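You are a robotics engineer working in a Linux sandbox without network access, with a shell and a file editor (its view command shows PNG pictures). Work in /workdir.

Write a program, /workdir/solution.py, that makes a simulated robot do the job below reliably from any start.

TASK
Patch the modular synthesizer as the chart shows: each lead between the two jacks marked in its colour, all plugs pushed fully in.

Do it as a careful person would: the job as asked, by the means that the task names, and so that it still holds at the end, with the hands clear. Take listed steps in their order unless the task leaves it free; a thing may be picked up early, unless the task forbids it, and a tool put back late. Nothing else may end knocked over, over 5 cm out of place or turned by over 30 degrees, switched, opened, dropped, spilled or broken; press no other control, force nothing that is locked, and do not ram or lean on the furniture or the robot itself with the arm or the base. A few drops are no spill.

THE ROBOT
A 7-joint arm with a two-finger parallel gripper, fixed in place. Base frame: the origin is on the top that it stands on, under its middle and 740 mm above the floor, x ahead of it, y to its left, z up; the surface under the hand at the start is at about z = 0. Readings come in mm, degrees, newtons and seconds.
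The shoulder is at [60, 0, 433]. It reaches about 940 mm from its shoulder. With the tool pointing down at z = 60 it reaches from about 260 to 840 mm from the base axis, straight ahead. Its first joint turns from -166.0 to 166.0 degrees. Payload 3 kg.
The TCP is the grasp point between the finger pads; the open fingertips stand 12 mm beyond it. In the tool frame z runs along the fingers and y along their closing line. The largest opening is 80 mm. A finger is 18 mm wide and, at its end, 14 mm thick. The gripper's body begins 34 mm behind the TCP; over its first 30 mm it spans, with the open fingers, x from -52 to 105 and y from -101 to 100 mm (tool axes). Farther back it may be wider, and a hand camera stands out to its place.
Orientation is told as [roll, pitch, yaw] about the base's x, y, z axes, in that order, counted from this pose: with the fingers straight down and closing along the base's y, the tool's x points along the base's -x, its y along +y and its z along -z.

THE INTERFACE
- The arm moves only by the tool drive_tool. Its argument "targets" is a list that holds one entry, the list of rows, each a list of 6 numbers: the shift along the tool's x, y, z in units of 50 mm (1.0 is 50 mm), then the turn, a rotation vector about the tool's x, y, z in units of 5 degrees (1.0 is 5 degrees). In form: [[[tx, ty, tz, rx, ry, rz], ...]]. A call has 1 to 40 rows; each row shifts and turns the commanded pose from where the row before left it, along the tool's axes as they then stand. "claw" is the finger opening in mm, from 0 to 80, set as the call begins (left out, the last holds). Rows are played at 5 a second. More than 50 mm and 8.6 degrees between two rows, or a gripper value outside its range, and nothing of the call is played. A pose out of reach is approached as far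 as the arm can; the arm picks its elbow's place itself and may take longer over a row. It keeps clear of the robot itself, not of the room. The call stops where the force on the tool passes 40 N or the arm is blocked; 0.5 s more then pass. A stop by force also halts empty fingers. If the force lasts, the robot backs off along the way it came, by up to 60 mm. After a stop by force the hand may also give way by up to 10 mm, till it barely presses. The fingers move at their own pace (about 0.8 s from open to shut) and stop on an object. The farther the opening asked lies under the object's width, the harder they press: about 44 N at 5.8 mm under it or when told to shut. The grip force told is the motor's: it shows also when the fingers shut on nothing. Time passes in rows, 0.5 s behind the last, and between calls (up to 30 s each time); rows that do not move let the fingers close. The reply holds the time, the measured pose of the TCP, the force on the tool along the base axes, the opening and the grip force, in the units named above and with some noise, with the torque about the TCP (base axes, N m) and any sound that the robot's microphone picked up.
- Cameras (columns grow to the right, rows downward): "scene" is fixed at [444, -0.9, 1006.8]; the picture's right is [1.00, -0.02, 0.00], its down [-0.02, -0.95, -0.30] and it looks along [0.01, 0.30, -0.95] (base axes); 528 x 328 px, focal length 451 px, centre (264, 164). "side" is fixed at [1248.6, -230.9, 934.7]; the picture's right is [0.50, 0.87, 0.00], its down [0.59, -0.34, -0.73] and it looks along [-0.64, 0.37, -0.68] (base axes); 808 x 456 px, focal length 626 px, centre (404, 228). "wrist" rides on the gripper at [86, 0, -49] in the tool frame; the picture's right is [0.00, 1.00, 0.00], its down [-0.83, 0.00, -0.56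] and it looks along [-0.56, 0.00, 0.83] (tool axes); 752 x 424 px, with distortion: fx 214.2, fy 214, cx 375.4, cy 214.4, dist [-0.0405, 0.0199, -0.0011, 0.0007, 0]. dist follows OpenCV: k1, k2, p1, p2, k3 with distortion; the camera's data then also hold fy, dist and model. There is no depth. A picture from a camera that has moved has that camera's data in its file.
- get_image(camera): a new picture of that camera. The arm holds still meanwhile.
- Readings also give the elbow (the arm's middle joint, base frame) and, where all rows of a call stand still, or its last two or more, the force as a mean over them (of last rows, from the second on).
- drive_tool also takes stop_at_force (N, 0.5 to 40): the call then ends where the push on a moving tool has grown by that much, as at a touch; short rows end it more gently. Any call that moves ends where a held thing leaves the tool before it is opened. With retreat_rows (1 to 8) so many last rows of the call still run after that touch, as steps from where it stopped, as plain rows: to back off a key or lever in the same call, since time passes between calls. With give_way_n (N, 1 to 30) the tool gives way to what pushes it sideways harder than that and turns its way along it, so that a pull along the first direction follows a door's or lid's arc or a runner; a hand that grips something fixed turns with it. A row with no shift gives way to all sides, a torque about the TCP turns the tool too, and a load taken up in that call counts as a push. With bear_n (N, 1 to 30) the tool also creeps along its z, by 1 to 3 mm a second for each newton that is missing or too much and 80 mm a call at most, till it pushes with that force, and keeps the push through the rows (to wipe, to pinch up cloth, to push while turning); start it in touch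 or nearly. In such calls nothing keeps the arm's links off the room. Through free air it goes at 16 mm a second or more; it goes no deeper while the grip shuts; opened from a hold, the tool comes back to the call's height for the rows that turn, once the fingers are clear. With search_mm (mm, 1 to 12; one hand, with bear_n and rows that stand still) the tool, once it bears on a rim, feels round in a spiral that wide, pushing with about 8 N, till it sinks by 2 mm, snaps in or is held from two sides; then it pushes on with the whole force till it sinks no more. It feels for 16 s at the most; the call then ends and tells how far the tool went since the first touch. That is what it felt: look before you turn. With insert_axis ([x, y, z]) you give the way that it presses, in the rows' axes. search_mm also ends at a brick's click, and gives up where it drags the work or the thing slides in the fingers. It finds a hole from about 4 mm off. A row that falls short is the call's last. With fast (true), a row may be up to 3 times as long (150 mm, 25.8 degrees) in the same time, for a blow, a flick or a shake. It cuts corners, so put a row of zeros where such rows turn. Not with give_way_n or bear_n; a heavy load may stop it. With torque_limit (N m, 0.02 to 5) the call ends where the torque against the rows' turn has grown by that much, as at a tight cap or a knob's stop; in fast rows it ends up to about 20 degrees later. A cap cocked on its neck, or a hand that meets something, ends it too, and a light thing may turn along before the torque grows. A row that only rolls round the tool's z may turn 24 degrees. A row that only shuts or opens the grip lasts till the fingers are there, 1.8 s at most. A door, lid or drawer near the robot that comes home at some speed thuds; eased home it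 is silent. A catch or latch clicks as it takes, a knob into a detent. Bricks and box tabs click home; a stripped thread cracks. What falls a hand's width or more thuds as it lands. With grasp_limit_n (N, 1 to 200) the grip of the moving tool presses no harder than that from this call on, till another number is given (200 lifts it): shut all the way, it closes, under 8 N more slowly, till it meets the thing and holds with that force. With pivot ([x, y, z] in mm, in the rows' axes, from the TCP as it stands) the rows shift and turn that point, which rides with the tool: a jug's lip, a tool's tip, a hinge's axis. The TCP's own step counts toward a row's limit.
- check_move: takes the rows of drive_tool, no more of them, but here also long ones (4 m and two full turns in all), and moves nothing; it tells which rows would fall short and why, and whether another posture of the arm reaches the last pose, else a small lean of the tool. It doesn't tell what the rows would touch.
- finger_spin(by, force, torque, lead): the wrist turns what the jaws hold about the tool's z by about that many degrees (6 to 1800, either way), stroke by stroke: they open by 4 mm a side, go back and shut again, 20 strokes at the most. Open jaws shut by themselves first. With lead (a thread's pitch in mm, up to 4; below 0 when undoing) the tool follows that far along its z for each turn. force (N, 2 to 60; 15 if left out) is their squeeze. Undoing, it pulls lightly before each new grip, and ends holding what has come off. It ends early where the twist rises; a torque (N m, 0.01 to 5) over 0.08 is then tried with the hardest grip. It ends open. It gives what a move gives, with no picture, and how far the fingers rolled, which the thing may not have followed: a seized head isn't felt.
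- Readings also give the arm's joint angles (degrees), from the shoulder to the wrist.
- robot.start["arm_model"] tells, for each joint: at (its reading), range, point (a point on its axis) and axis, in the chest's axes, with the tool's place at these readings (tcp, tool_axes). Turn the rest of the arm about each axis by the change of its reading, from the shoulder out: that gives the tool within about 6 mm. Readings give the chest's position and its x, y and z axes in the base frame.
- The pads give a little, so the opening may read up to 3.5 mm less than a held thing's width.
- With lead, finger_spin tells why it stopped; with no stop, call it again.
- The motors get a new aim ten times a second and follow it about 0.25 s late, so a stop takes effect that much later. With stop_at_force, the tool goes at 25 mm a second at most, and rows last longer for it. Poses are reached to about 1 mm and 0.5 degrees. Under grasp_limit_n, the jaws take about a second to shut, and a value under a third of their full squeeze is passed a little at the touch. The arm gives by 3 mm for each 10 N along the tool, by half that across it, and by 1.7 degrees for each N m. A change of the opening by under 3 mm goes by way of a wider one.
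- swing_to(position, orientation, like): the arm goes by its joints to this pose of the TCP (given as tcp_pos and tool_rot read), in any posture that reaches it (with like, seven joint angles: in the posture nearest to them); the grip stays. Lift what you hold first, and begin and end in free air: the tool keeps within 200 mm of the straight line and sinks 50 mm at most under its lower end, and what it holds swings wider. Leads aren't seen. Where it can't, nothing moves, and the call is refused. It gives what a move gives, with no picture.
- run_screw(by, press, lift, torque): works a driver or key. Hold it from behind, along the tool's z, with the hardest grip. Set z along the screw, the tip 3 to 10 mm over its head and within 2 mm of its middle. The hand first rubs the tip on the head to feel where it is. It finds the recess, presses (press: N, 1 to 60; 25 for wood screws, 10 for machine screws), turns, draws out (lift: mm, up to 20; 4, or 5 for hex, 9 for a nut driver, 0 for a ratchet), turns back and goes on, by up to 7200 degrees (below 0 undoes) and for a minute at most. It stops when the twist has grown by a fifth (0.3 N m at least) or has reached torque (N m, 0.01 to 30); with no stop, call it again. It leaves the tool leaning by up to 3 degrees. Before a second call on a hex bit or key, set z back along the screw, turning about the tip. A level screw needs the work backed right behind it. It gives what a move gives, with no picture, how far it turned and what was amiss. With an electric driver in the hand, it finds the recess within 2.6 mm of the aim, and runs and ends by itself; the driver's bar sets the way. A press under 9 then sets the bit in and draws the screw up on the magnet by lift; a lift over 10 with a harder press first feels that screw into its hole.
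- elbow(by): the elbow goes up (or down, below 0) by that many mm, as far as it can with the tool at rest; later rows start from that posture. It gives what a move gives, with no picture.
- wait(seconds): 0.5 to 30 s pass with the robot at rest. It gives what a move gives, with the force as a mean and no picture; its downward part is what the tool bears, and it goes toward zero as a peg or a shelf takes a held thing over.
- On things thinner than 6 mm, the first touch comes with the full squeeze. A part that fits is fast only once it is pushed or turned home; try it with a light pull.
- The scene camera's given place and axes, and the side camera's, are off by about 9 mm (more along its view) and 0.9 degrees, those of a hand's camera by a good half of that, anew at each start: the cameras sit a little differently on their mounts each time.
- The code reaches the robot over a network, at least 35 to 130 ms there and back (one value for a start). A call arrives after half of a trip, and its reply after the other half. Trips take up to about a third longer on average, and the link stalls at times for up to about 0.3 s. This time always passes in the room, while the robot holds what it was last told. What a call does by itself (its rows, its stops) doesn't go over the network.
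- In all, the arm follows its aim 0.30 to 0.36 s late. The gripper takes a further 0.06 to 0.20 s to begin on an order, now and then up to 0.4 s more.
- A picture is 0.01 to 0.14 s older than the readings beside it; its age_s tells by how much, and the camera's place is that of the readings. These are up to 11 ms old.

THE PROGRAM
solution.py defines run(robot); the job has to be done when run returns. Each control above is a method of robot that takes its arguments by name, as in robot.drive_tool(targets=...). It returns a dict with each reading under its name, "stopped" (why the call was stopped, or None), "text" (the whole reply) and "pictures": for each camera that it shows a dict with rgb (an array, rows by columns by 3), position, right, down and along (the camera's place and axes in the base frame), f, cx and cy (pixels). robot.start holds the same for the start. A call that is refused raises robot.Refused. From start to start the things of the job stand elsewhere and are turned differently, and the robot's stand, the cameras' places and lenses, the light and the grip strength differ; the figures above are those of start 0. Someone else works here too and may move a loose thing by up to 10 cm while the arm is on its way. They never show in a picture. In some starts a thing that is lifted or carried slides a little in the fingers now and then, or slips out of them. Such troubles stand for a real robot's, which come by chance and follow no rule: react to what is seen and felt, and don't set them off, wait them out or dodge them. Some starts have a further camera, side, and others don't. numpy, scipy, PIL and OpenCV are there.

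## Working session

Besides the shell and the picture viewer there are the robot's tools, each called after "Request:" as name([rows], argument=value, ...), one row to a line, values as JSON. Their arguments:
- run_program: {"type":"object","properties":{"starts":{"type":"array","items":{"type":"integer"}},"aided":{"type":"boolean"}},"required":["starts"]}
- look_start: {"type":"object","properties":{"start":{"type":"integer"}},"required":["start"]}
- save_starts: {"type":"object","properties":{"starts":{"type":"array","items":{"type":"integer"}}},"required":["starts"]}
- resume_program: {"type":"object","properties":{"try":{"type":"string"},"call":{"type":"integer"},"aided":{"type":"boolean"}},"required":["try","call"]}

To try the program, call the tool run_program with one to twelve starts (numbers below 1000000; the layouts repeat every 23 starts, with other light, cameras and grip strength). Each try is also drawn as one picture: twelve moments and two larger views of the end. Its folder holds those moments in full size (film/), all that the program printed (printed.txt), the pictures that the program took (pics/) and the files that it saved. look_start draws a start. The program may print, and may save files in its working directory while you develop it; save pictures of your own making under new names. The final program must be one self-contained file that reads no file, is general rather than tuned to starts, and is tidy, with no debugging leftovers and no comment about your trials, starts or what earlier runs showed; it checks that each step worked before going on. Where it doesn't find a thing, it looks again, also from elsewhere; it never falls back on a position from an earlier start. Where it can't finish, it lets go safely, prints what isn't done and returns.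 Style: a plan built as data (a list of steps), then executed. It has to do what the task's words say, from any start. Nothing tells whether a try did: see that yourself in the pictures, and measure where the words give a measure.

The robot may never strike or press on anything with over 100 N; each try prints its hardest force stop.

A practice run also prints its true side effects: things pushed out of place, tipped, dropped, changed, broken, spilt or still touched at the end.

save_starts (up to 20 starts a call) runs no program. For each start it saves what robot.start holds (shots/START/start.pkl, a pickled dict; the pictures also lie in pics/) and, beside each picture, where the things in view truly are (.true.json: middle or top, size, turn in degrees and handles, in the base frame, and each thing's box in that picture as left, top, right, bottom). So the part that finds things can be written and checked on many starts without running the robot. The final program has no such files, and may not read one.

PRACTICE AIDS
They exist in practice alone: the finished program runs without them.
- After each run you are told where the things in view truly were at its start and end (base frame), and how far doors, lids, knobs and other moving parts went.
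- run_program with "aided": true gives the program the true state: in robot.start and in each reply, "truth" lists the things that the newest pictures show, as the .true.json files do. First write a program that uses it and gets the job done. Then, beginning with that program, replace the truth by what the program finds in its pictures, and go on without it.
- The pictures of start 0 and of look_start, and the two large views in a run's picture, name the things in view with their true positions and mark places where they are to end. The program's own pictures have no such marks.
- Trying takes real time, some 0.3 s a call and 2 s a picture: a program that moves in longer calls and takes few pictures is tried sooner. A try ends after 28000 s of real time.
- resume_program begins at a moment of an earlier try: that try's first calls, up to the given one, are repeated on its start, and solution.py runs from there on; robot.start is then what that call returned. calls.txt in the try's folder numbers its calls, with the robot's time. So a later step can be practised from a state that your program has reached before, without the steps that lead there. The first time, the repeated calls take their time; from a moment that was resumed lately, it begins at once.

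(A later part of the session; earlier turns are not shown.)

```bash
cd /workdir && cat src/a_head.py src/b_arm.py src/c_cam.py
```

```text
"""Patches the modular synthesizer as its chart shows, with the wrist camera and by touch.

Lengths are in mm, angles in degrees, forces in newtons; places are in the base frame.
"""
from dataclasses import dataclass, replace
from functools import cached_property, partial
from itertools import combinations, permutations, product
from typing import Callable

import cv2
import numpy as np
from scipy import ndimage
from scipy.optimize import least_squares, minimize
from scipy.sparse.csgraph import dijkstra
from scipy.spatial import cKDTree
from scipy.spatial.transform import Rotation

UP = np.array([0.0, 0.0, 1.0])


class Trouble(Exception):
    """A step did not work out."""


def first(results):
    """The first result that is not None."""
    return next(filter(None, results), None)


def toward(heading):
    """Level unit vector with this heading."""
    angle = np.radians(heading)
    return np.moveaxis(np.array([np.cos(angle), np.sin(angle), 0 * angle]), 0, -1)


def heading_of(vector):
    return float(np.degrees(np.arctan2(vector[1], vector[0])))


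def wrapped(angle):
    return (angle + 180) % 360 - 180


def length(vector):
    return np.linalg.norm(vector, axis=-1)


def level(point, z=0.0):
    return np.array([point[0], point[1], z], float)


@dataclass(frozen=True)
class Frame:
    """Place of a thing on the table: x runs to its right and y to its back."""
    x: float
    y: float
    yaw: float
    z: float = 0.0

    @cached_property
    def axes(self):
        return np.array([toward(self.yaw), toward(self.yaw + 90), UP])

    def to_base(self, points):
        return np.asarray(points, float) @ self.axes + [self.x, self.y, self.z]

    def from_base(self, points):
        return (np.asarray(points, float) - [self.x, self.y, self.z]) @ self.axes.T


# ---------------------------------------------------------------- the arm

SHOULDER = np.array([60.0, 0.0, 433.0])
UPPER_ARM, FOREARM, FOREARM_CROOK = 326.6, 392.8, 12.1
WRIST_BACK, WRIST_ASIDE, WRIST_BULGE, WRIST_RADIUS = 207.0, 88.0, 82.0, 72.0
WRIST_NEAR, WRIST_FAR = 240.0, 690.0        # easy distances of the wrist from the shoulder
LEAST_BEND = -27.0                          # of the wrist, a little short of the joint's stop
CAMERA_IN_TOOL = np.array([86.0, 0.0, -49.0])


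def azimuth(point):
    return heading_of(point - SHOULDER)


def posture(at, along):
    """For a tool at this place that points this way: the wrist's distance from the shoulder, and its bend."""
    flange = at - WRIST_BACK * along - SHOULDER
    ahead, aside = (flange * along).sum(-1), length(np.cross(flange, along)) - WRIST_ASIDE
    stretch = np.hypot(ahead, aside)
    cos = (stretch ** 2 + FOREARM ** 2 - UPPER_ARM ** 2) / (2 * stretch * FOREARM)
    return stretch, np.degrees(np.arctan2(aside, ahead) - np.arccos(np.clip(cos, -1, 1))) - FOREARM_CROOK


def wrist_balls(at, along):
    """For a tool at this place that points this way: the middles of the wrist and of the bulge on its left."""
    flange = at - WRIST_BACK * along
    left = np.cross(along, SHOULDER - flange)
    left /= length(left)[..., None]
    middle = flange + WRIST_ASIDE * np.cross(left, along)
    return np.array([middle, middle + WRIST_BULGE * left])


@dataclass(frozen=True, eq=False)
class Pose:
    """Tool pose: the camera's side faces `heading`, and `tilt` lifts that side."""
    at: np.ndarray
    heading: float
    tilt: float

    @cached_property
    def axes(self):
        ahead = toward(self.heading)
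        cos, sin = np.cos(np.radians(self.tilt)), np.sin(np.radians(self.tilt))
        return np.column_stack([cos * ahead + sin * UP, toward(self.heading - 90), sin * ahead - cos * UP])

    @property
    def wrist(self):
        return wrist_balls(self.at, self.axes[:, 2])

    @cached_property
    def stretch(self):
        return posture(self.at, self.axes[:, 2])[0]

    @property
    def bend(self):
        return posture(self.at, self.axes[:, 2])[1]

    def shifted(self, by):
        return replace(self, at=self.at + by)

    def drawn_back(self, distance):
        return self.shifted(-distance * self.axes[:, 2])

    def to_base(self, point):
        return self.at + self.axes @ point

    def eased(self, near=WRIST_NEAR, far=WRIST_FAR):
        """This pose, moved toward or away from the robot until it is in easy reach."""
        pose, outward = self, toward(azimuth(self.at))
        for _ in range(40):
            missing = np.clip(pose.stretch, near, far) - pose.stretch
            if abs(missing) < 0.5:
                break
            pose = pose.shifted(missing * outward)
        return pose

    def reaching_out(self):
        """This pose, moved away from the robot until the upper arm leans forward."""
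        pose, outward = self, toward(azimuth(self.at))
        while length(pose.wrist[0] - SHOULDER - 120 * outward - 304 * UP) < FOREARM or pose.stretch < 270:
            pose = pose.shifted(5 * outward)
        return pose.eased()


def aimed(point, heading, tilt, by=(0.0, 0.0, 0.0)):
    """Pose that puts the tool's point `by` on `point`, the heading counted in the last joint's range."""
    at = point - Pose(point, heading, tilt).axes @ by
    least = azimuth(at) + 45
    return Pose(at, (heading - least) % 360 + least, tilt)


def between(start, end, part):
    return Pose(start.at + part * (end.at - start.at), start.heading + part * (end.heading - start.heading),
                start.tilt + part * (end.tilt - start.tilt))


def line(start, end, step=40.0):
    """Poses on the straight way from start to end."""
    turn = np.hypot(end.heading - start.heading, end.tilt - start.tilt)
    count = int(max(length(end.at - start.at) / step, turn / 7)) + 1
    return [between(start, end, part) for part in np.arange(1, count + 1) / count]


def curve(start, end, step=40.0):
    """Poses from start to end that go round the robot and stay in reach."""
    near = min(WRIST_NEAR, start.stretch, end.stretch)
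    far = max(WRIST_FAR, start.stretch, end.stretch)
    here, there = (np.array([azimuth(p.at), length(level(p.at - SHOULDER)), p.at[2]]) for p in (start, end))
    poses = line(start, end, step)
    bent = []
    for index, pose in enumerate(poses, 1):
        angle, radius, z = here + (there - here) * index / len(poses)
        bent.append(replace(pose, at=level(SHOULDER, z) + radius * toward(angle)).eased(near, far))
    return bent


class Arm:
    """Drives the tool through poses and keeps the latest readings."""

    def __init__(self, robot):
        self.robot = robot
        self.sounds = ""
        self.read(robot.start)

    def read(self, reply):
        at = np.array(reply["tcp_pos"], float)
        self.axes = Rotation.from_euler("xyz", reply["tool_rot"], degrees=True).as_matrix() * [-1, 1, -1]
        self.joints = reply["joint angles"]
        rough = azimuth(at) + 180 - self.joints[6]
        heading = rough + wrapped(heading_of(self.axes[:, 1]) + 90 - rough)
        self.pose = Pose(at, heading, heading_of([-self.axes[2, 2], self.axes[2, 0]]))
        self.opening = reply["grip_width"]
        self.clock = reply["clock"]  #D
        self.force = np.array(reply["wrist_force"], float)
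        self.stopped = reply.get("stopped")
        self.sounds += str(reply.get("heard", ""))

    def order(self, control, **arguments):
        try:
            self.read(control(**arguments))
        except self.robot.Refused as refusal:
            raise Trouble(f"the robot refused a move ({refusal})") from None

    def rows(self, poses, shift=48.0, turn=8.3):
        rows, at, axes = [], self.pose.at, self.axes
        for pose in poses:
            spin = Rotation.from_matrix(axes.T @ pose.axes).as_rotvec(degrees=True)
            count = int(max(length(pose.at - at) / shift, length(spin) / turn)) + 1
            for _ in range(count):
                rows.append(np.r_[(pose.at - at) @ axes / 50, spin / 5] / count)
                axes = axes @ Rotation.from_rotvec(spin / count, degrees=True).as_matrix()
            at = pose.at
        return np.array(rows).tolist()

    def reaches(self, poses):
        """Whether the arm can follow these poses from where it stands."""
        poses = poses[::-(len(poses) // 40 + 1)][::-1]
        try:
            return not self.robot.check_move(targets=[self.rows(poses, 1000, 170)]).get("would fall short")
        except self.robot.Refused:
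            return False

    def follow(self, poses, rest=0, **options):
        """Goes through the poses; False if something stopped the tool on the way."""
        rows = self.rows(poses) + [[0.0] * 6] * rest
        for done in range(0, len(rows), 40):
            self.order(self.robot.drive_tool, targets=[rows[done:done + 40]], **options)
            if self.stopped:
                if 'stop_at_force' not in options: note('   stopped:', self.stopped, self.force)  #D
                return False
        if length(self.pose.at - poses[-1].at) > 12:
            raise Trouble("the arm fell short of a pose")
        return True

    def go(self, pose, step=40.0, **options):
        return self.follow(line(self.pose, pose, step), **options)

    def grip(self, opening):
        self.order(self.robot.drive_tool, targets=[[[0.0] * 6] * 5], claw=opening)

    def is_twisted(self):
        return abs(self.joints[2]) > 70 or abs(self.joints[4]) > 80

    def swing(self, goal):
        """Goes to a pose by the joints, in short stages, so that the elbow ends on top and the forearm untwisted."""
        angle, start, joints = azimuth(goal.at), self.pose, np.array(self.joints)
        change = np.array([angle, 5, 0, 140, 0, goal.bend, angle + 180 - goal.heading]) - joints
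        for part in np.linspace(0, 1, int(abs(change).max() / 45) + 2)[1:]:
            pose = between(start, goal, part).eased(min(start.stretch, WRIST_NEAR))
            turn = Rotation.from_matrix(pose.axes * [-1, 1, -1]).as_euler("xyz", degrees=True)
            self.order(self.robot.swing_to, position=pose.at.tolist(), orientation=turn.tolist(),
                       like=(joints + part * change).tolist())
            note('   ->', self.joints, self.stopped, self.clock)  #D


# ---------------------------------------------------------------- the hand and its camera

COLOURS = ["yellow", "blue", "red", "green"]
HUES = [(46, 9, 0.73), (220, 14, 0.62), (-2, 12, 0.66), (132, 22, 0.51)]      # hue, its spread, saturation
DARK = 24.0             # pixels below this brightness show no sure colour


def hand_boxes(opening):
    """The hand as boxes in tool axes (x from, to, y from, to, z from, to), the fingers first."""
    gap = opening / 2
    return np.array([
        [-9.5, 9.5, gap, gap + 14, -10, 12], [-9.5, 9.5, -gap - 14, -gap, -10, 12],
        [-10.5, 10.5, gap + 5, gap + 26, -36, -10], [-10.5, 10.5, -gap - 26, -gap - 5, -36, -10],
        [-22, 22, -101, 101, -55, -35], [-30, 30, -101, 101, -105, -55], [-52, -30, -18, 18, -85, -45],
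        [72, 111, -16, 16, -88, -48], [30, 80, -6, 6, -105, -70], [-45, 45, -45, 45, -160, -105],
        [-36, 36, -98, -45, -150, -105], [-12, 12, 45, 100, -135, -105], [-48, 48, -48, 48, -290, -160]])


def corners_of(box):
    return np.array([[x, y, z] for x in box[:2] for y in box[2:4] for z in box[4:]], float)


class Picture:
    """A picture of the wrist camera. `mount` corrects its given data: shift, turn, focal length, centre."""

    def __init__(self, shot, opening, mount):
        self.shot, self.opening = shot, opening
        self.rgb = shot["rgb"].astype(np.float32)
        self.given = Rotation.from_matrix(np.column_stack([shot["right"], shot["down"], shot["along"]]))
        self.correct(mount)

    def correct(self, mount):
        self.eye = np.array(self.shot["position"]) + self.given.apply(mount[:3])
        self.axes = (self.given * Rotation.from_rotvec(mount[3:6], degrees=True)).as_matrix()
        self.focal = np.array([self.shot["f"], self.shot.get("fy", self.shot["f"])]) * (1 + mount[6] / 100)
        self.centre = np.array([self.shot["cx"], self.shot["cy"]]) - 0.5 + mount[7:9]

    def distorted(self, flat):
        k1, k2, p1, p2, k3 = self.shot.get("dist", np.zeros(5))
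        x, y = flat[..., 0], flat[..., 1]
        r2 = np.minimum(x * x + y * y, 5)
        gain = 1 + r2 * (k1 + r2 * (k2 + r2 * k3))
        return np.stack([x * gain + 2 * p1 * x * y + p2 * (r2 + 2 * x * x),
                         y * gain + 2 * p2 * x * y + p1 * (r2 + 2 * y * y)], -1)

    def project(self, points):
        seen = (points - self.eye) @ self.axes
        flat = np.where(seen[..., 2:] > 1, seen[..., :2] / np.maximum(seen[..., 2:], 1), 4)
        return self.distorted(np.clip(flat, -4, 4)) * self.focal + self.centre

    def rays(self, pixels):
        flat = bent = (pixels - self.centre) / self.focal
        for _ in range(12):
            flat = flat + 0.6 * (bent - self.distorted(flat))
        rays = flat @ self.axes.T[:2] + self.axes[:, 2]
        return rays / length(rays)[..., None]

    def on_plane(self, pixels, point, normal=UP):
        rays = self.rays(pixels)
        return self.eye + rays * ((point - self.eye) @ normal / (rays @ normal))[..., None]

    def sample(self, image, points):
        """Values of an image of this picture's size at the points, and which of the points show."""
        pixels = self.project(points).astype(np.float32)
        shape = pixels.shape[:-1]
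        pixels = pixels.reshape(shape[0], -1, 2)
        values = cv2.remap(image, pixels, None, cv2.INTER_LINEAR).reshape(shape + image.shape[2:])
        return values, cv2.remap(self.beside_hand, pixels, None, cv2.INTER_NEAREST).reshape(shape) > 0

    def outside(self, solids):
        """Mask of the pixels that none of these solids covers; each is the hull of its points."""
        mask = np.ones(self.rgb.shape[:2], np.uint8)
        for points in solids:
            points = points[(points - self.eye) @ self.axes[:, 2] > 10]
            if len(points):
                cv2.fillConvexPoly(mask, cv2.convexHull(np.rint(self.project(points)).astype(np.int32)), 0)
        return mask

    @cached_property
    def beside_hand(self):
        """Mask of the pixels that the hand does not cover."""
        to_camera = np.array([[0, 1, 0], [-0.829, 0, -0.559], [-0.559, 0, 0.829]])
        boxes = [(corners_of(box) - CAMERA_IN_TOOL) @ to_camera.T for box in hand_boxes(self.opening)[:4]]
        mask = self.outside(self.shot["position"] + self.given.apply(np.vstack(boxes[side::2])) for side in (0, 1))
        mask[int(self.centre[1] + 0.75 * self.focal[1]):] = 0
        return cv2.erode(mask, np.ones((5, 5)), borderValue=0)

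    @cached_property
    def balanced(self):
        """The picture without its colour cast."""
        pixels = np.log(self.rgb[::4, ::4].reshape(-1, 3) + 1)
        tints = (pixels - pixels.mean(1, keepdims=True))[pixels.mean(1) >= np.percentile(pixels.mean(1), 40)]
        cast = np.zeros(3)
        for width in (0.15, 0.1, 0.05, 0.03):
            cast = np.average(tints, 0, np.exp(-(length(tints - cast) / width) ** 2) + 1e-9)
        return self.rgb / np.exp(cast).astype(np.float32)

    @cached_property
    def smooth(self):
        return cv2.GaussianBlur(self.balanced, None, 2)

    @cached_property
    def saturation(self):
        return cv2.cvtColor(self.smooth, cv2.COLOR_RGB2HSV)[..., 1]

    @cached_property
    def cover(self):
        """For each pixel and each lead's colour, the share of the pixel that has this colour."""
        hue, saturation, value = cv2.split(cv2.cvtColor(cv2.GaussianBlur(self.balanced, None, 0.6), cv2.COLOR_RGB2HSV))
        return np.dstack([np.clip((saturation / full - 0.2) / 0.6, 0, 1) * np.clip(2 * value / DARK - 1, 0, 1)
                          * np.clip(3 - 2.2 * abs(wrapped(hue - middle)) / spread, 0, 1)
                          for middle, spread, full in HUES])
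```

```bash
cd /workdir && cat src/g_room.py src/h_hand.py
```

```text
def lack(amount, wanted):
    return np.maximum(wanted - amount, 0)


def arcs(headings, bends, spans):
    """Level arcs from the origin, as 21 points each, that start with these headings and bend by so much."""
    steps = toward(headings[:, None] + np.outer(bends, np.linspace(0, 1, 20))) * np.reshape(spans, (-1, 1, 1)) / 20
    return np.insert(steps.cumsum(1), 0, 0, axis=1)


@dataclass(frozen=True, eq=False)
class Catch:
    """The spot, in the synthesizer's frame, at which a cord runs under the case; it may only cut a corner."""
    spot: np.ndarray
    cuts_corner: bool

    @property
    def outward(self):
        beyond = level(self.spot - np.clip(self.spot, -CASE_CORNER + 1, CASE_CORNER - 1))
        return beyond / length(beyond)

    @property
    def to_corner(self):
        return level(np.sign(self.spot) * CASE_CORNER - self.spot)

    @property
    def at_corner(self):
        return length(self.to_corner) < 18


class Bench:
    """What is known of the workplace, and what follows from it for the hand."""

    def __init__(self):
        self.synth = self.chart = self.table = None
        self.patch = {}             # colour: the two jacks that the chart marks
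        self.plugged = set()        # jacks that hold their plug
        self.tried = []             # colour and place of each plug that has been put down

    def update(self):
        self.solids = [self.synth.to_base(part) for part in CASE] + [STAND]
        if self.chart:
            self.solids.append(self.chart.to_base(BOARD))
        self.solids += [self.jack(jack) + STANDING_PLUG for jack in self.plugged]
        self.cloud = np.vstack(self.solids + [self.synth.to_base(KNOBS), POST, self.table.clutter])
        self.obstacles, self.footprints = cKDTree(self.cloud), cKDTree(self.cloud[:, :2])

    def jack(self, jack):
        return PANEL.to_base(self.synth, JACKS[jack])

    def open_jacks(self, colour):
        return [jack for jack in self.patch[colour] if jack not in self.plugged]

    def anchor(self, colour):
        """The jack that holds an end of this lead, or None."""
        return next((jack for jack in self.patch[colour] if jack in self.plugged), None)

    @property
    def front(self):
        return self.synth.yaw - 90

    def off_case(self, points):
        """Distance of points from the case, seen from above."""
        return length(np.maximum(abs(self.synth.from_base(points)) - CASE_CORNER, 0)[..., :2])

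    def floor(self, point):
        return PANEL_Z if self.off_case(point) == 0 else 0.0

    def shows(self, picture, points):
        """Whether the picture shows all these points on the table or on the panel."""
        solids = self.solids[len(CASE):] if points[0, 2] > PANEL_Z else self.solids
        return np.all(picture.sample(picture.outside(solids), points))

    def clearance(self, pose, opening):
        """Least distance of the hand from anything but the table and the loose leads."""
        points = (self.cloud - pose.at) @ pose.axes
        wrist = self.obstacles.query(pose.wrist)[0].min() - WRIST_RADIUS
        points = points[(abs(points - (30, 0, -140)) < (110, 130, 180)).all(1)]
        boxes = hand_boxes(opening)[:, None]
        gaps = np.maximum(boxes[..., ::2] - points, points - boxes[..., 1::2])
        return (length(np.maximum(gaps, 0)) + np.minimum(gaps.max(2), 0)).min(initial=min(wrist, 28))

    def is_clear(self, poses, opening, margin):
        return all(self.clearance(pose, opening) > margin for pose in poses)

    def raised_clear(self, pose, opening, margin):
        """This pose, lifted until the hand has room."""
        while self.clearance(pose, opening) < margin and pose.at[2] < 500:
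            pose = pose.shifted(5 * UP)
        return pose

    def catch(self, colour, start):
        """Where a wholly loose lead, followed from `start` on, runs under the case; None if it nowhere does."""
        points, distances = self.table.along_lead(colour, start)
        distances = np.minimum(distances, 1000 + length(points - start))
        points, gaps = points[distances.argsort()], self.off_case(points[distances.argsort()])
        touching = 1 + np.flatnonzero(((gaps > 0) & (gaps < 7))[1:])
        if self.anchor(colour) is not None or not len(touching):
            return None
        index = touching[np.cumprod(length(np.diff(points[touching], axis=0)) < 12).sum()]
        before = points[abs(length(points[:index] - points[index]) - 40).argmin()]
        ahead = points[index] + 65 * toward(heading_of(points[index] - before))
        return Catch(self.synth.from_base(points[index]), self.off_case(ahead) > 0)

    def other_leads(self, colour):
        loose = [other for other in range(len(COLOURS)) if other != colour]
        return cKDTree(np.vstack([self.table.lead(other)[::5] for other in loose] + [SHOULDER]))

    def litter(self, grasp):
        """Area of the leads under and between the open fingers, but for the piece they are to take."""
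        pose, half = grasp.pose, grasp.opening / 2 + 15
        x, y = np.meshgrid(np.arange(-11, 13), np.arange(-half, half + 0.5))
        spots = level(pose.at) + np.outer(x, toward(pose.heading)) + np.outer(y, toward(pose.heading + 90))
        covered = np.array([self.table.at(self.table.cover[..., colour], spots) > 0.5 for colour in range(len(COLOURS))])
        if grasp.opening:
            covered[grasp.colour] &= abs((spots - pose.at) @ toward(grasp.heading + 90)) > 8.5
        return covered.sum()

    def awkwardness(self, spots, ways, colour, short=20):
        """How hard a plug would be to pick up at these places, or up to so far short of them; 0 is best."""
        likely = spots - np.multiply.outer(np.linspace(0, short, 4), ways)
        costs = (lack(self.footprints.query(spots[:, :2])[0], 130) + 2 * lack(self.table.at(self.table.inland, spots), 70)
                 + lack(self.footprints.query((spots - 90 * ways)[:, :2])[0], 80)
                 + 2 * lack(self.other_leads(colour).query(likely)[0].min(0), 40 + short / 3))
        costs += sum(lack(length(spots - place), 70) for tried, place in self.tried if tried == colour and short > 20)
        for turn in (-25, 25):
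            along = (Rotation.from_euler("z", turn, degrees=True).apply(ways) - UP) / np.sqrt(2)
            stretch, bend = posture(spots + 15 * UP, along)
            room = self.obstacles.query(wrist_balls(likely[2] - 20 * ways + 15 * UP, along))[0].min(0) - WRIST_RADIUS
            costs += 0.5 * (lack(stretch, 255) + lack(670, stretch) + lack(room, 10)) + lack(bend, LEAST_BEND + 5)
        return costs

    def track_from(self, colour, jack, longest):
        """The arc from a jack to the best place for the loose plug of the lead in it."""
        turns, bends, spans = np.array(list(product(range(-90, 91, 6), (0, -45, 45, -90, 90), range(longest, 199, -20)))).T
        tracks = level(self.jack(jack)) + arcs(self.front + turns, bends, spans)
        costs = (self.awkwardness(tracks[:, -1], toward(self.front + turns + 0.8 * bends), colour, 100)
                 + 0.4 * (longest - spans) + 0.1 * abs(turns) + 0.25 * abs(bends))
        k = costs.argmin(); note('  spot', self.synth.from_base(tracks[k, -1])[:2].round(), turns[k], bends[k], spans[k], 'cost %.0f' % costs.min())  #D
        return tracks[costs.argmin()]

    def track_for(self, colour):
        """The arc on the table along which a hanging lead is best laid out."""
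        headings, bends = np.array(list(product(range(0, 360, 20), (-170, -110, -55, 0, 55, 110, 170)))).T
        shapes = arcs(headings, bends, CORD_LENGTH + 20)
        ends = self.synth.to_base([(x, y, 0) for x in range(-200, 321, 40) for y in range(-330, -179, 30)])
        tracks = np.vstack(ends[:, None, None] + shapes - shapes[:, -1:])
        some, ways = tracks[:, ::2], tracks[:, -1] - tracks[:, -5]
        costs = (2 * lack(self.table.at(self.table.inland, some), 70) + 2 * lack(self.off_case(some), 90)
                 + lack(length((some - SHOULDER)[..., :2]), 300) + lack(700, length((some - SHOULDER)[..., :2]))).max(1)
        best = costs.argsort()[:600]
        costs = (costs[best] + self.awkwardness(tracks[best, -1], ways[best] / length(ways[best])[:, None], colour, 50)
                 + 2 * lack(self.footprints.query(some[best, :, :2])[0], 70).max(1)
                 + lack(self.other_leads(colour).query(some[best])[0], 60).mean(1))
        note('  track', self.synth.from_base(tracks[best[costs.argmin()]][::10])[:, :2].round().tolist(), 'cost %.0f' % costs.min())  #D
        return tracks[best[costs.argmin()]]


# ---------------------------------------------------------------- getting about and taking hold

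LEAN = 44.0             # a plug picked up with the tool leaning so stands upright when the tool leans the other way
HOLD_BEHIND = 20.5      # how far behind its shoulder a plug is held for plugging in
PULL_PLACES = (35, 22, 15, 7)   # and for a hard pull: best by its sleeve, so that its body stops it from slipping


@dataclass(frozen=True, eq=False)
class Grasp:
    """A way to take hold of a lead, by a plug or, if that is None, by the cord."""
    colour: int
    pose: Pose
    opening: float
    heading: float          # of the lead at that place, toward its loose end
    plug: Plug = None

    @property
    def flip(self):
        """The hand's heading less the lead's, once the fingers have shut."""
        return 180 if abs(wrapped(self.pose.heading - self.heading)) > 90 else 0

    @cached_property
    def approach(self):
        return [self.pose.shifted(rise * UP).eased(near, 705) for rise, near in ((80, 228), (50, 224), (20, 0))]


def opening_for(radius, skew):
    """How far the fingers open to come down over a lead that runs askew between them."""
    return (2 * radius + 19 * abs(np.sin(np.radians(skew))) + 4) / np.cos(np.radians(skew)) + 5.5


def fingertips_at(point, floor, heading, tilt):
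    """Pose over the point in which the fingertips touch the floor."""
    height = 12 * np.cos(np.radians(tilt)) + 9 * abs(np.sin(np.radians(tilt))) + 0.3
    return aimed(level(point, floor + height), heading, tilt)


def places_on(plugs, backs=(15, 7, 22)):
    return [(plug.behind(back), plug.heading, plug) for plug in plugs for back in backs]


def lying_apart(plugs):
    """The plugs that have no other plug's metal tip beside them."""
    return [plug for plug in plugs
            if all(length(other.behind(-10) - plug.behind(17)) > 23 for other in plugs if other is not plug)]


class Hand(Arm):
    """The arm, keeping clear of what is on the bench."""

    def __init__(self, robot, bench):
        super().__init__(robot)
        self.bench = bench
        self.holding = None         # the grasp in use
        self.tied_to = None         # where the other end of the held lead is plugged in
        self.failed = []            # poses in which taking hold has failed

    def way_to(self, goal, opening, height=0.0, step=40.0):
        """Poses that lead up, over and down to the goal, clear of everything; None if there are none."""
        start = self.pose
        margin = min(20, *(self.bench.clearance(pose, opening) for pose in (start, goal))) - 3
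        for z in [height] + [z for z in (130, 190, 260, 330, 400) if z > height]:
            over = [pose if pose.at[2] >= z else replace(pose, at=level(pose.at, z)).eased() for pose in (start, goal)]
            poses = curve(start, over[0], step) + curve(*over, step) + curve(over[1], goal, step)
            if self.bench.is_clear(poses, opening, margin) and self.stays_slack(poses):
                return poses
        return None

    def stays_slack(self, poses):
        if self.tied_to is None:
            return True
        spans = length(np.array([pose.at for pose in [self.pose] + poses]) - self.tied_to)
        return spans.max() < max(spans[0] + 10, CORD_LENGTH - 25)

    def can_reach(self, opening, goal, *further, height=0.0):
        poses = self.way_to(goal, opening, height)
        return poses is not None and self.reaches(poses + list(further))

    def travel(self, goal, opening=None, height=0.0):
        """Goes to the goal, by way of this height at least; with an opening given, the hand is empty."""
        options = {} if opening is None else dict(claw=opening)
        for may_untwist in (True, False):
            poses = self.way_to(goal, max(opening or 0, self.opening), height, 25 if opening is None else 40)
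            if poses and self.reaches(poses):
                break
            note('   no way', poses is None, self.pose.at, round(self.pose.heading), round(self.pose.tilt), goal.at, round(goal.heading), round(goal.tilt), self.joints)  #D
            if not (poses and may_untwist and self.untwist()):
                raise Trouble("there is no clear way to a pose")
        if not self.follow(poses, rest=1, **options):
            raise Trouble(f"the hand was stopped on its way ({self.stopped})")

    def untwist(self):
        """If the arm is twisted, swings it straight in free air. Returns whether it did."""
        pose = self.pose
        if not self.is_twisted() or pose.at[2] < 50:
            return False
        goal = Pose(level(pose.at, max(pose.at[2], 130)), pose.heading, 0).reaching_out()
        goal = self.bench.raised_clear(goal, self.opening, 27)
        note('  untwist', pose.at, self.joints, self.clock)  #D
        if not (self.bench.is_clear(line(pose, goal, 20), self.opening, 8) and self.stays_slack([goal])):
            return False
        try:
            self.swing(goal)
        except Trouble:
            note('  SWING refused')  #D
            return False
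        return True

    def go_home(self):
        """Takes the empty hand high up before the synthesizer."""
        angle = azimuth(self.bench.synth.to_base((60, -250, 0)))
        self.travel(aimed(level(SHOULDER, 400) + 480 * toward(angle), angle + 180, 0), 80, 250)

    def is_open(self, grasp, litter=6, further=()):
        """Whether the hand can come down to this grasp, and go on through further poses."""
        if grasp.pose.bend < LEAST_BEND or not 225 < grasp.pose.stretch < 705:
            return False
        if any(length(pose.at - grasp.pose.at) < 12 and abs(pose.axes - grasp.pose.axes).max() < 0.4 for pose in self.failed):
            return False
        poses = [*grasp.approach, grasp.pose, *further]
        return (self.bench.is_clear(poses[3:] + poses[:3], grasp.opening, 4) and self.bench.litter(grasp) <= litter
                and self.can_reach(grasp.opening, *poses, height=self.height_for(grasp.pose)))

    def height_for(self, goal):
        return 150 if length(level(goal.at - self.pose.at)) > 100 else 0

    def leaning_grasp(self, colour, plug):
        """The grasp from which this plug can be plugged in, if there is one."""
        point = plug.behind(HOLD_BEHIND)
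        if abs(plug.pitch) < 10 and point[2] - self.bench.floor(point) < 11:
            floor = max(point[2] - BODY_RADIUS, self.bench.floor(point))
            for skew, lean in product((0, 9, -9, 18, -18, 27, -27), (LEAN, LEAN - 4)):
                pose = fingertips_at(point, floor, plug.heading + skew, min(lean + plug.pitch, LEAN + 1))
                grasp = Grasp(colour, pose, opening_for(BODY_RADIUS, skew), plug.heading, plug)
                if self.is_open(grasp):
                    if skew: note('  leaning skew', skew, lean)  #D
                    return grasp
        return None

    def any_grasp(self, colour, places, skews=(0, 20, 35, 48), litter=6):
        """The squarest grasp at any of these places, each a point, a heading and a plug or None."""
        for skew, (point, heading, plug), tilt in product(skews, places, (0, 18, 35, -12, 46, -22)):
            for turn in dict.fromkeys((skew, -skew, 180 + skew, 180 - skew)):
                pose = fingertips_at(point, self.bench.floor(point), heading + turn, tilt)
                grasp = Grasp(colour, pose, opening_for(BODY_RADIUS if plug else CORD_RADIUS, skew), heading, plug)
                if self.is_open(grasp, litter):
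                    note('  grasp', COLOURS[colour], 'plug' if plug else 'cord', self.bench.synth.from_base(point).round(), 'turn', turn, 'tilt', tilt, 'litter', litter)  #D
                    return grasp
        return None

    def come_down(self, grasp):
        """Brings the hand down to a grasp, till the fingertips touch."""
        pose, (high, _, low) = grasp.pose, grasp.approach
        self.travel(high, grasp.opening, self.height_for(pose))
        if not self.follow(line(high, low, 5) + line(low, pose.shifted(6 * UP), 5), stop_at_force=5):
            raise Trouble("the hand met something above the lead")
        raised = pose.at[2] - fingertips_at(pose.at, self.bench.floor(pose.at), 0, pose.tilt).at[2]
        self.go(pose.shifted((-1 if raised > 3 else -5) * UP), 1.1, stop_at_force=2.5)

    def take(self, grasp):
        """Takes hold, and comes back up the same way. Returns the pose in which the fingers shut."""
        self.failed.append(grasp.pose)
        self.come_down(grasp)
        self.shut_on(grasp)
        self.failed.clear()
        shut_at, (high, _, low) = self.pose, grasp.approach
        self.follow(line(shut_at, low, 10) + line(low, high, 12))
        return shut_at

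    def shut_on(self, grasp):
        self.grip(0)
        if self.stopped:
            self.grip(0)
        note('  taken at', self.pose.at - grasp.pose.at, 'z %.1f' % self.pose.at[2], 'width', self.opening)  #D
        if not 0.4 < self.opening < 11:
            raise Trouble("the fingers missed the lead")
        self.holding = grasp
        if self.bench.anchor(grasp.colour) is not None:
            self.tied_to = self.bench.jack(self.bench.anchor(grasp.colour)) + 35 * UP

    def release(self, opening):
        self.grip(opening)
        self.holding = self.tied_to = None

    def set_down(self):
        """Lowers what is held till it or the fingers touch something, and lets go."""
        pose = self.pose
        self.go(replace(pose, at=fingertips_at(pose.at, 1, 0, pose.tilt).at), 3, stop_at_force=2.5)
        self.release(22)
        self.go(self.pose.shifted(45 * UP), 20)
```

```bash
cd /workdir && cat src/i_eyes.py src/j_leads.py
```

```text
# ---------------------------------------------------------------- looking

class Eyes:
    """Takes pictures with the wrist camera, and notes on the bench what they show."""

    def __init__(self, hand):
        self.hand, self.bench = hand, hand.bench
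        self.mount = np.zeros(9)
        self.pictures = []          # the latest pictures of the table

    def snap(self):
        reply = self.hand.robot.get_image(camera="wrist")
        keep(self, reply)  #D
        return Picture(reply["pictures"]["wrist"], self.hand.opening, self.mount)

    def look(self, views):
        """Pictures from those views that can be reached; each is the camera's place, a heading and a tilt."""
        pictures = []
        for eye, heading, tilt in views:
            pose = aimed(eye, heading, tilt, CAMERA_IN_TOOL).eased()
            try:
                self.hand.travel(self.bench.raised_clear(pose, 80, 25).eased(), 80, 170)
            except Trouble as trouble:  #D
                note('  view skipped', eye, trouble); continue  #D
            except Trouble:
                continue
            pictures.append(self.snap())
        if not pictures:
            raise Trouble("no view can be reached")
        return pictures

    def look_at(self, frame, views):
        """Pictures from views that are given in a thing's own frame."""
        return self.look([(frame.to_base(eye), frame.yaw + heading, tilt) for eye, heading, tilt in views])

    def look_down(self, eyes):
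        """Takes new pictures of the table. Returns whether they show the synthesizer."""
        self.pictures = self.look([(eye, azimuth(eye) + 180, 28) for eye in eyes])
        return self.follow_synth(self.pictures, 3.5)

    def find_synth(self):
        """Looks round from high up until the synthesizer shows."""
        hand, bench = self.hand, self.bench
        hand.follow(curve(hand.pose, Pose(level(hand.pose.at, 400), hand.pose.heading, 0).eased()))
        for angle in sorted((25, -40), key=lambda angle: abs(angle - azimuth(hand.pose.at))) + [0, -75, 60, 100, -110]:
            hand.follow(curve(hand.pose, aimed(level(SHOULDER, 400) + 400 * toward(angle), angle + 180, 20)), rest=1)
            synth = locate_face(PANEL, [self.snap()], (12, 6))
            if synth:
                bench.synth, bench.table = synth, TableMap(synth)
                bench.update()
                return
        raise Trouble("the synthesizer is not to be seen")

    def find_chart(self):
        for aside in (0, 120, -120):
            self.pictures = self.look_at(self.bench.synth, [((aside, -110, 340), -90, -28)])
            self.bench.chart = locate_face(DRAWING, self.pictures, (12, 6))
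            if self.bench.chart:
                self.bench.update()
                return
        raise Trouble("the chart is not to be seen")

    def calibrate(self):
        """Measures the panel and the camera's mount together, from views all round."""
        bench = self.bench
        for height in (210, 250, 230):
            pictures = self.look_at(bench.synth, [((0, -150, height), -90, -10), ((20, -40, height), -5, 30),
                                                  ((0, -40, height + 100), -100, 25), ((-20, -40, height), -185, 30)])
            synth, mount = fit_face(PANEL, bench.synth, pictures, self.mount, (14, 8, 4, 2))
            note('calibrate', synth and np.array([synth.x, synth.y, synth.yaw]), mount, '%.2f' % SHARE[0])  #D
            if synth:
                bench.synth, self.mount = synth, mount
                bench.update()
                return
            self.find_synth()
        raise Trouble("the panel could not be measured")

    def read_chart(self):
        """Notes which jacks bear a dot of which colour in the chart's drawing."""
        bench, picture = self.bench, self.pictures[0]
        dots = JACKS[:, None] + np.array(list(product((-2, 0, 2), repeat=2)))
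        for aside in (80, -80, 0):
            picture.correct(self.mount)
            bench.chart = locate_face(DRAWING, [picture]) or bench.chart
            bench.update()
            cover, shows = picture.sample(picture.cover, DRAWING.to_base(bench.chart, dots))
            marks = (cover * shows[..., None]).mean(1) > 0.5
            if (marks.sum(0) == 2).all():
                bench.patch = {colour: np.flatnonzero(marked).tolist() for colour, marked in enumerate(marks.T)}
                note('patch', bench.patch)  #D
                return
            picture, = self.look_at(bench.chart, [((aside, -310, 320), -90, -25)])
        raise Trouble("the chart could not be read")

    def follow_synth(self, pictures, tolerance):
        """Notes where the synthesizer is if it has moved by over the tolerance; False if the pictures don't tell."""
        bench = self.bench
        synth = fit_face(PANEL, bench.synth, pictures, reaches=(6, 2))[0] or locate_face(PANEL, pictures)
        if synth and length(PANEL.to_base(synth, JACKS) - PANEL.to_base(bench.synth, JACKS)).max() > tolerance:
            note('  synth moved', np.array([synth.x - bench.synth.x, synth.y - bench.synth.y, synth.yaw - bench.synth.yaw]), '%.2f' % SHARE[0])  #D
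            bench.synth = synth
            bench.update()
        return synth is not None

    def check_synth(self):
        """Looks whether the synthesizer has been moved."""
        for eye in ((30, -130, 350), (130, -60, 420), (-80, -60, 420)):
            if self.look_down([self.bench.synth.to_base(eye)]):
                return
        raise Trouble("the synthesizer is not to be seen")

    def jacks_in(self, picture):
        """Where the jacks are for the arm in its present posture, or None if the picture doesn't tell."""
        synth = self.follow_synth([picture], 3) and fit_face(PANEL, self.bench.synth, [picture], None, (6, 2, 2), 3)[0]
        note('  local' if synth else '  NO local', synth and PANEL.to_base(synth, JACKS[3]) - self.bench.jack(3), '%.2f' % SHARE[0])  #D
        return PANEL.to_base(synth, JACKS) if synth else None

    def survey(self):
        """Maps the whole table anew."""
        bench = self.bench
        self.look_down(bench.synth.to_base([(-240, -110, 330), (-230, 60, 370), (230, 60, 370), (300, -150, 330),
                                            (0, -210, 330)]))
        bench.table = TableMap(bench.synth)
        bench.table.add_leads(self.pictures, bench.synth, bench.solids)
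        bench.table.add_clutter(self.pictures, bench.solids)
        bench.update()

    @staticmethod
    def measure_plug(pictures, colour, guess):
        plug, match = fit_plug(pictures, colour, guess, np.diag([3, 3, 1.5]), [10 * UP, 6 * toward(guess.heading + 90)])
        return plug.settled() if match > 0.79 else None

    def loose_plugs(self, colour):
        """The lead's loose plugs that the latest pictures show."""
        bench, plugs = self.bench, []
        anchor = bench.anchor(colour)
        for rough in sorted(bench.table.plugs(colour), key=lambda plug: bench.floor(plug.behind(12))):
            floor = bench.floor(rough.behind(12))
            guess = Plug(level(rough.shoulder, floor + BODY_RADIUS), rough.way)
            pictures = [picture for picture in self.pictures if bench.shows(picture, guess.behind([2, 22]))]
            pictures.sort(key=lambda picture: length(picture.eye - guess.shoulder))
            plug = pictures and self.measure_plug(pictures[:2], colour, guess)
            if plug and not (floor and anchor is not None and length(plug.behind(12) - bench.jack(anchor)) < 60):
                plugs.append(plug)
        return plugs[:len(bench.open_jacks(colour))]

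    def find_plugs(self, colour, near):
        """The lead's loose plugs: looks near a place first, and over the whole table if that fails."""
        bench = self.bench
        if near is not None:
            self.look_down([level(near, 300) + aside * toward(azimuth(near) + 90) for aside in (-55, 55)])
            bench.table.cover[..., colour] = 0
            bench.table.add_leads(self.pictures, bench.synth, bench.solids)
            plugs = self.loose_plugs(colour)
            if plugs and not bench.floor(plugs[0].behind(12)):
                return plugs
        note('  full survey')  #D
        self.survey()
        return self.loose_plugs(colour)

    def close_look(self, colour, grasp):
        """The plug as two near pictures show it."""
        pictures = []
        for aside in (40, -40):
            pose = grasp.pose.shifted(75 * UP + aside * grasp.pose.axes[:, 1]).eased(230, 700)
            self.hand.travel(self.bench.raised_clear(pose, 50, 10), 50, 0 if pictures else 150)
            pictures.append(self.snap())
        plug = self.measure_plug(pictures, colour, grasp.plug)
        if plug is None:
            raise Trouble("the plug is no longer where it was")
        compare(self, colour, plug, 'close')  #D
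        return plug

    def plug_in_hand(self, picture, colour, held):
        """How the plug sits in the fingers now, in tool axes."""
        pose = self.hand.pose
        guess, across = held.in_base(pose), pose.axes[:, 1]
        plug, match = fit_plug([picture], colour, guess, [4 * guess.way, 0.3 * across], [0.5 * np.cross(guess.way, across)])
        note('  in hand: match %.2f' % match, 'tip moved', (plug.behind(-15) - guess.behind(-15)) @ np.array([guess.way, across]).T, self.hand.opening)  #D
        compare(self, colour, plug, 'held')  #D
        if match < 0.6 or self.hand.opening < 5:
            raise Trouble("the plug has shifted in the fingers")
        return plug.in_tool(pose)

    @staticmethod
    def gap_at(picture, colour, place):
        """How far a plug stands off the jack at this place; NaN if the picture shows no plug there."""
        plug, match = fit_plug([picture], colour, Plug(place, -UP), [3 * UP, picture.axes[:, 0]], [])
        gap = plug.shoulder[2] - place[2]
        note('  gap/match %.1f/%.2f' % (gap, match))  #D
        return gap if match > 0.6 and gap > -2 else np.nan


# ---------------------------------------------------------------- carrying a lead

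HOIST_Z = 580.0                     # height at which a lead hangs clear of everything
TOUCH_DOWN_Z = CORD_LENGTH + 60     # height at which its lower plug is about to touch the table


def way_out(hand, catch):
    """Poses that draw the held cord up at the case's edge, so as not to drag the case, and off a corner."""
    bench = hand.bench
    foot = bench.synth.to_base(catch.spot + 14 * catch.outward)
    along_edge = np.sign(catch.spot) * np.eye(3)[abs(catch.outward[:2]).argmin()] @ bench.synth.axes
    past_corner = 60 + min(length(catch.to_corner), 30) if catch.cuts_corner or catch.at_corner else 0
    lowest = np.clip(length(level(hand.holding.pose.at) - foot), min(hand.pose.at[2], 300), 300)
    points = [level(foot, z) + min(20 + z - lowest, past_corner) * along_edge for z in np.arange(lowest, 480, 5.0)]
    inward = azimuth(foot) + 180
    for least, (heading, tilt) in product((290, 220, 0), ((hand.pose.heading, hand.pose.tilt), (inward, 35), (inward, 55))):
        poses = [aimed(point, heading, tilt) for point in points]
        if all(least < pose.stretch and abs(pose.heading - poses[0].heading) < 1 for pose in poses):
            poses = [bench.raised_clear(pose.eased(225, 705), 10, 4) for pose in line(hand.pose, poses[0], 8) + poses]
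            if hand.reaches(poses):
                note('  pull at', catch.spot.round(), 'from z %.0f, %.0f %.0f past %.0f' % (lowest, heading, tilt, past_corner))  #D
                return poses
    raise Trouble("there is no room to draw the cord out")


def draw_out(hand, catch, slack):
    """Draws the held cord from under the case stroke by stroke, easing off by `slack` whenever it is taut.

    If it stays taut then, the case hangs on it: it is let down and put back, and False is returned.
    """
    def is_taut_at(index):
        nonlocal now
        way = np.sign(index - now)
        if way and not hand.follow([poses[step] for step in range(now + way, index + way, way)], rest=3, stop_at_force=25):
            raise Trouble(f"the cord did not come out from under the case ({hand.stopped})")
        now = index
        FORCES.append('%.0f:%.0f' % (hand.pose.at[2], length(hand.force)))  #D
        return length(hand.force) > 2.5

    poses, now = [hand.pose] + way_out(hand, catch), 0
    for top in np.linspace(0, len(poses) - 1, len(poses) // 7 + 1).astype(int)[1:]:
        if is_taut_at(top) and is_taut_at(max(top - slack // 5, 0)):
            is_taut_at(0)
            hand.set_down()
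            return False
    return True


def hoist(hand):
    """Lifts the held lead till all of it hangs free."""
    bench = hand.bench
    if hand.pose.at[2] < 280:
        middle = np.vstack([bench.table.lead(hand.holding.colour), hand.pose.at]).mean(0)
        hand.travel(bench.raised_clear(Pose(level(middle, 300), hand.pose.heading, 0).eased(), 10, 20), height=130)
    hand.travel(Pose(level(hand.pose.at, HOIST_Z), hand.pose.heading, 0).eased())
    hand.untwist()


def lower_along(hand, track, last):
    """Lowers a hanging lead onto a track, ending in the pose `last`; False if the arm cannot."""
    heights = np.linspace(TOUCH_DOWN_Z, last.at[2], len(track))
    poses = [replace(last, at=level(point, z)).eased() for point, z in zip(track, heights)]
    top = replace(last, at=level(track[0], HOIST_Z)).eased()
    if not (hand.bench.is_clear(poses, 10, 5) and hand.can_reach(10, top, *poses)):
        return False
    hand.travel(top)
    if not (hand.go(poses[0].shifted(30 * UP), 20, rest=5) and hand.follow(poses)):
        raise Trouble(f"the lead could not be lowered ({hand.stopped})")
    hand.bench.table.expect(hand.holding.colour, track)
    return True


def lay_out(hand):
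    """Lifts the held lead clear and lays it out in the open. Returns the place."""
    colour = hand.holding.colour
    track = hand.bench.track_for(colour)
    hoist(hand)
    for turn in (0, -30, 30, -60, 60, -90, 90):
        last = aimed(level(track[-1], 45), heading_of(track[-1] - track[-5]) + hand.holding.flip + turn, 0)
        if hand.bench.clearance(last.shifted(-32 * UP), 22) > 5 and lower_along(hand, track, last):
            hand.set_down()
            hand.bench.tried.append((colour, track[-1]))
            return track[len(track) // 3:].mean(0)
    raise Trouble("there is no room to lay the lead out")


def trail_toward(hand, jack):
    """Lifts the held lead clear and lets its other plug down in the open before a jack. Returns the place."""
    bench = hand.bench
    track = bench.track_from(hand.holding.colour, jack, 305)[:5:-1]
    track += np.outer(np.linspace(0, 1, len(track)) ** 2, level(bench.jack(jack)) + 90 * toward(bench.front) - track[-1])
    hoist(hand)
    for turn in (0, -30, -60):
        if lower_along(hand, track, aimed(level(track[-1], 210), bench.front + turn, 0)):
            return track[4]
    raise Trouble("there is no room to let the other plug down")


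def stretch_out(hand):
    """Draws the held end of a half plugged lead away from its jack, and puts it down. Returns the place."""
    bench, grasp = hand.bench, hand.holding
    jack = bench.anchor(grasp.colour)
    track = bench.track_from(grasp.colour, jack, 320)
    outward = heading_of(track[-1] - track[-2])
    bench.tried.append((grasp.colour, track[-1]))
    hand.untwist()
    for turn, tilt in product((0, -30, 30, -60, 60), (grasp.pose.tilt, 0, 25)):
        last = aimed(level(track[-1 if grasp.plug else -5], 35), outward + grasp.flip + turn, tilt)
        midway = bench.raised_clear(replace(last, at=level(track[11], 90)), 10, 15).eased()
        if (last.bend > LEAST_BEND and bench.clearance(last.shifted(-20 * UP), 22) > 5
                and hand.can_reach(10, midway, *curve(midway, last), height=90)):
            hand.travel(midway, height=90)
            if not hand.follow(curve(midway, last, 5), stop_at_force=2.5):
                note('  taut', length(hand.pose.at - last.at), hand.force)  #D
                hand.go(hand.pose.shifted(-30 * toward(outward)), 10)
            hand.set_down()
            return track[-4]
    raise Trouble("there is no room to put the plug down")


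def find_stroke(hand, colour):
    """Where the shut fingertips can come down behind a lead, and the stroke that drags it toward the open."""
    bench = hand.bench
    points = bench.table.lead(colour)
    points = points[np.unique(points // 9, axis=0, return_index=True)[1]]
    gaps = bench.off_case(points)
    open_place = bench.synth.to_base((100, -220, 0))
    for point in points[abs(gaps - 0.8 * gaps.max(initial=0)).argsort()[:40]]:
        way = toward(heading_of(open_place - point))
        for aside, tilt, heading in product((0, 8, -8), (0, 25, 40, 49), range(0, 360, 8)):
            start = Grasp(colour, fingertips_at(point - 17 * way + aside * np.cross(UP, way), 0, heading, tilt), 0, heading)
            if hand.is_open(start, 35, [start.pose.shifted(distance * way) for distance in (25, 50, 75, 100)]):
                note('  RAKE', bench.synth.from_base(start.pose.at).round(), aside, tilt, wrapped(heading - bench.front))  #D
                return start, 100 * way
    return None


def rake(hand, start, stroke):
    hand.come_down(start)
    hand.go(hand.pose.shifted(1.2 * UP))
    hand.go(hand.pose.shifted(stroke), 4, stop_at_force=16)
    film(hand); note('  raked', length(hand.pose.at - start.pose.at), hand.stopped, hand.force)  #D
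    hand.go(hand.pose.shifted(45 * UP), 20)
```

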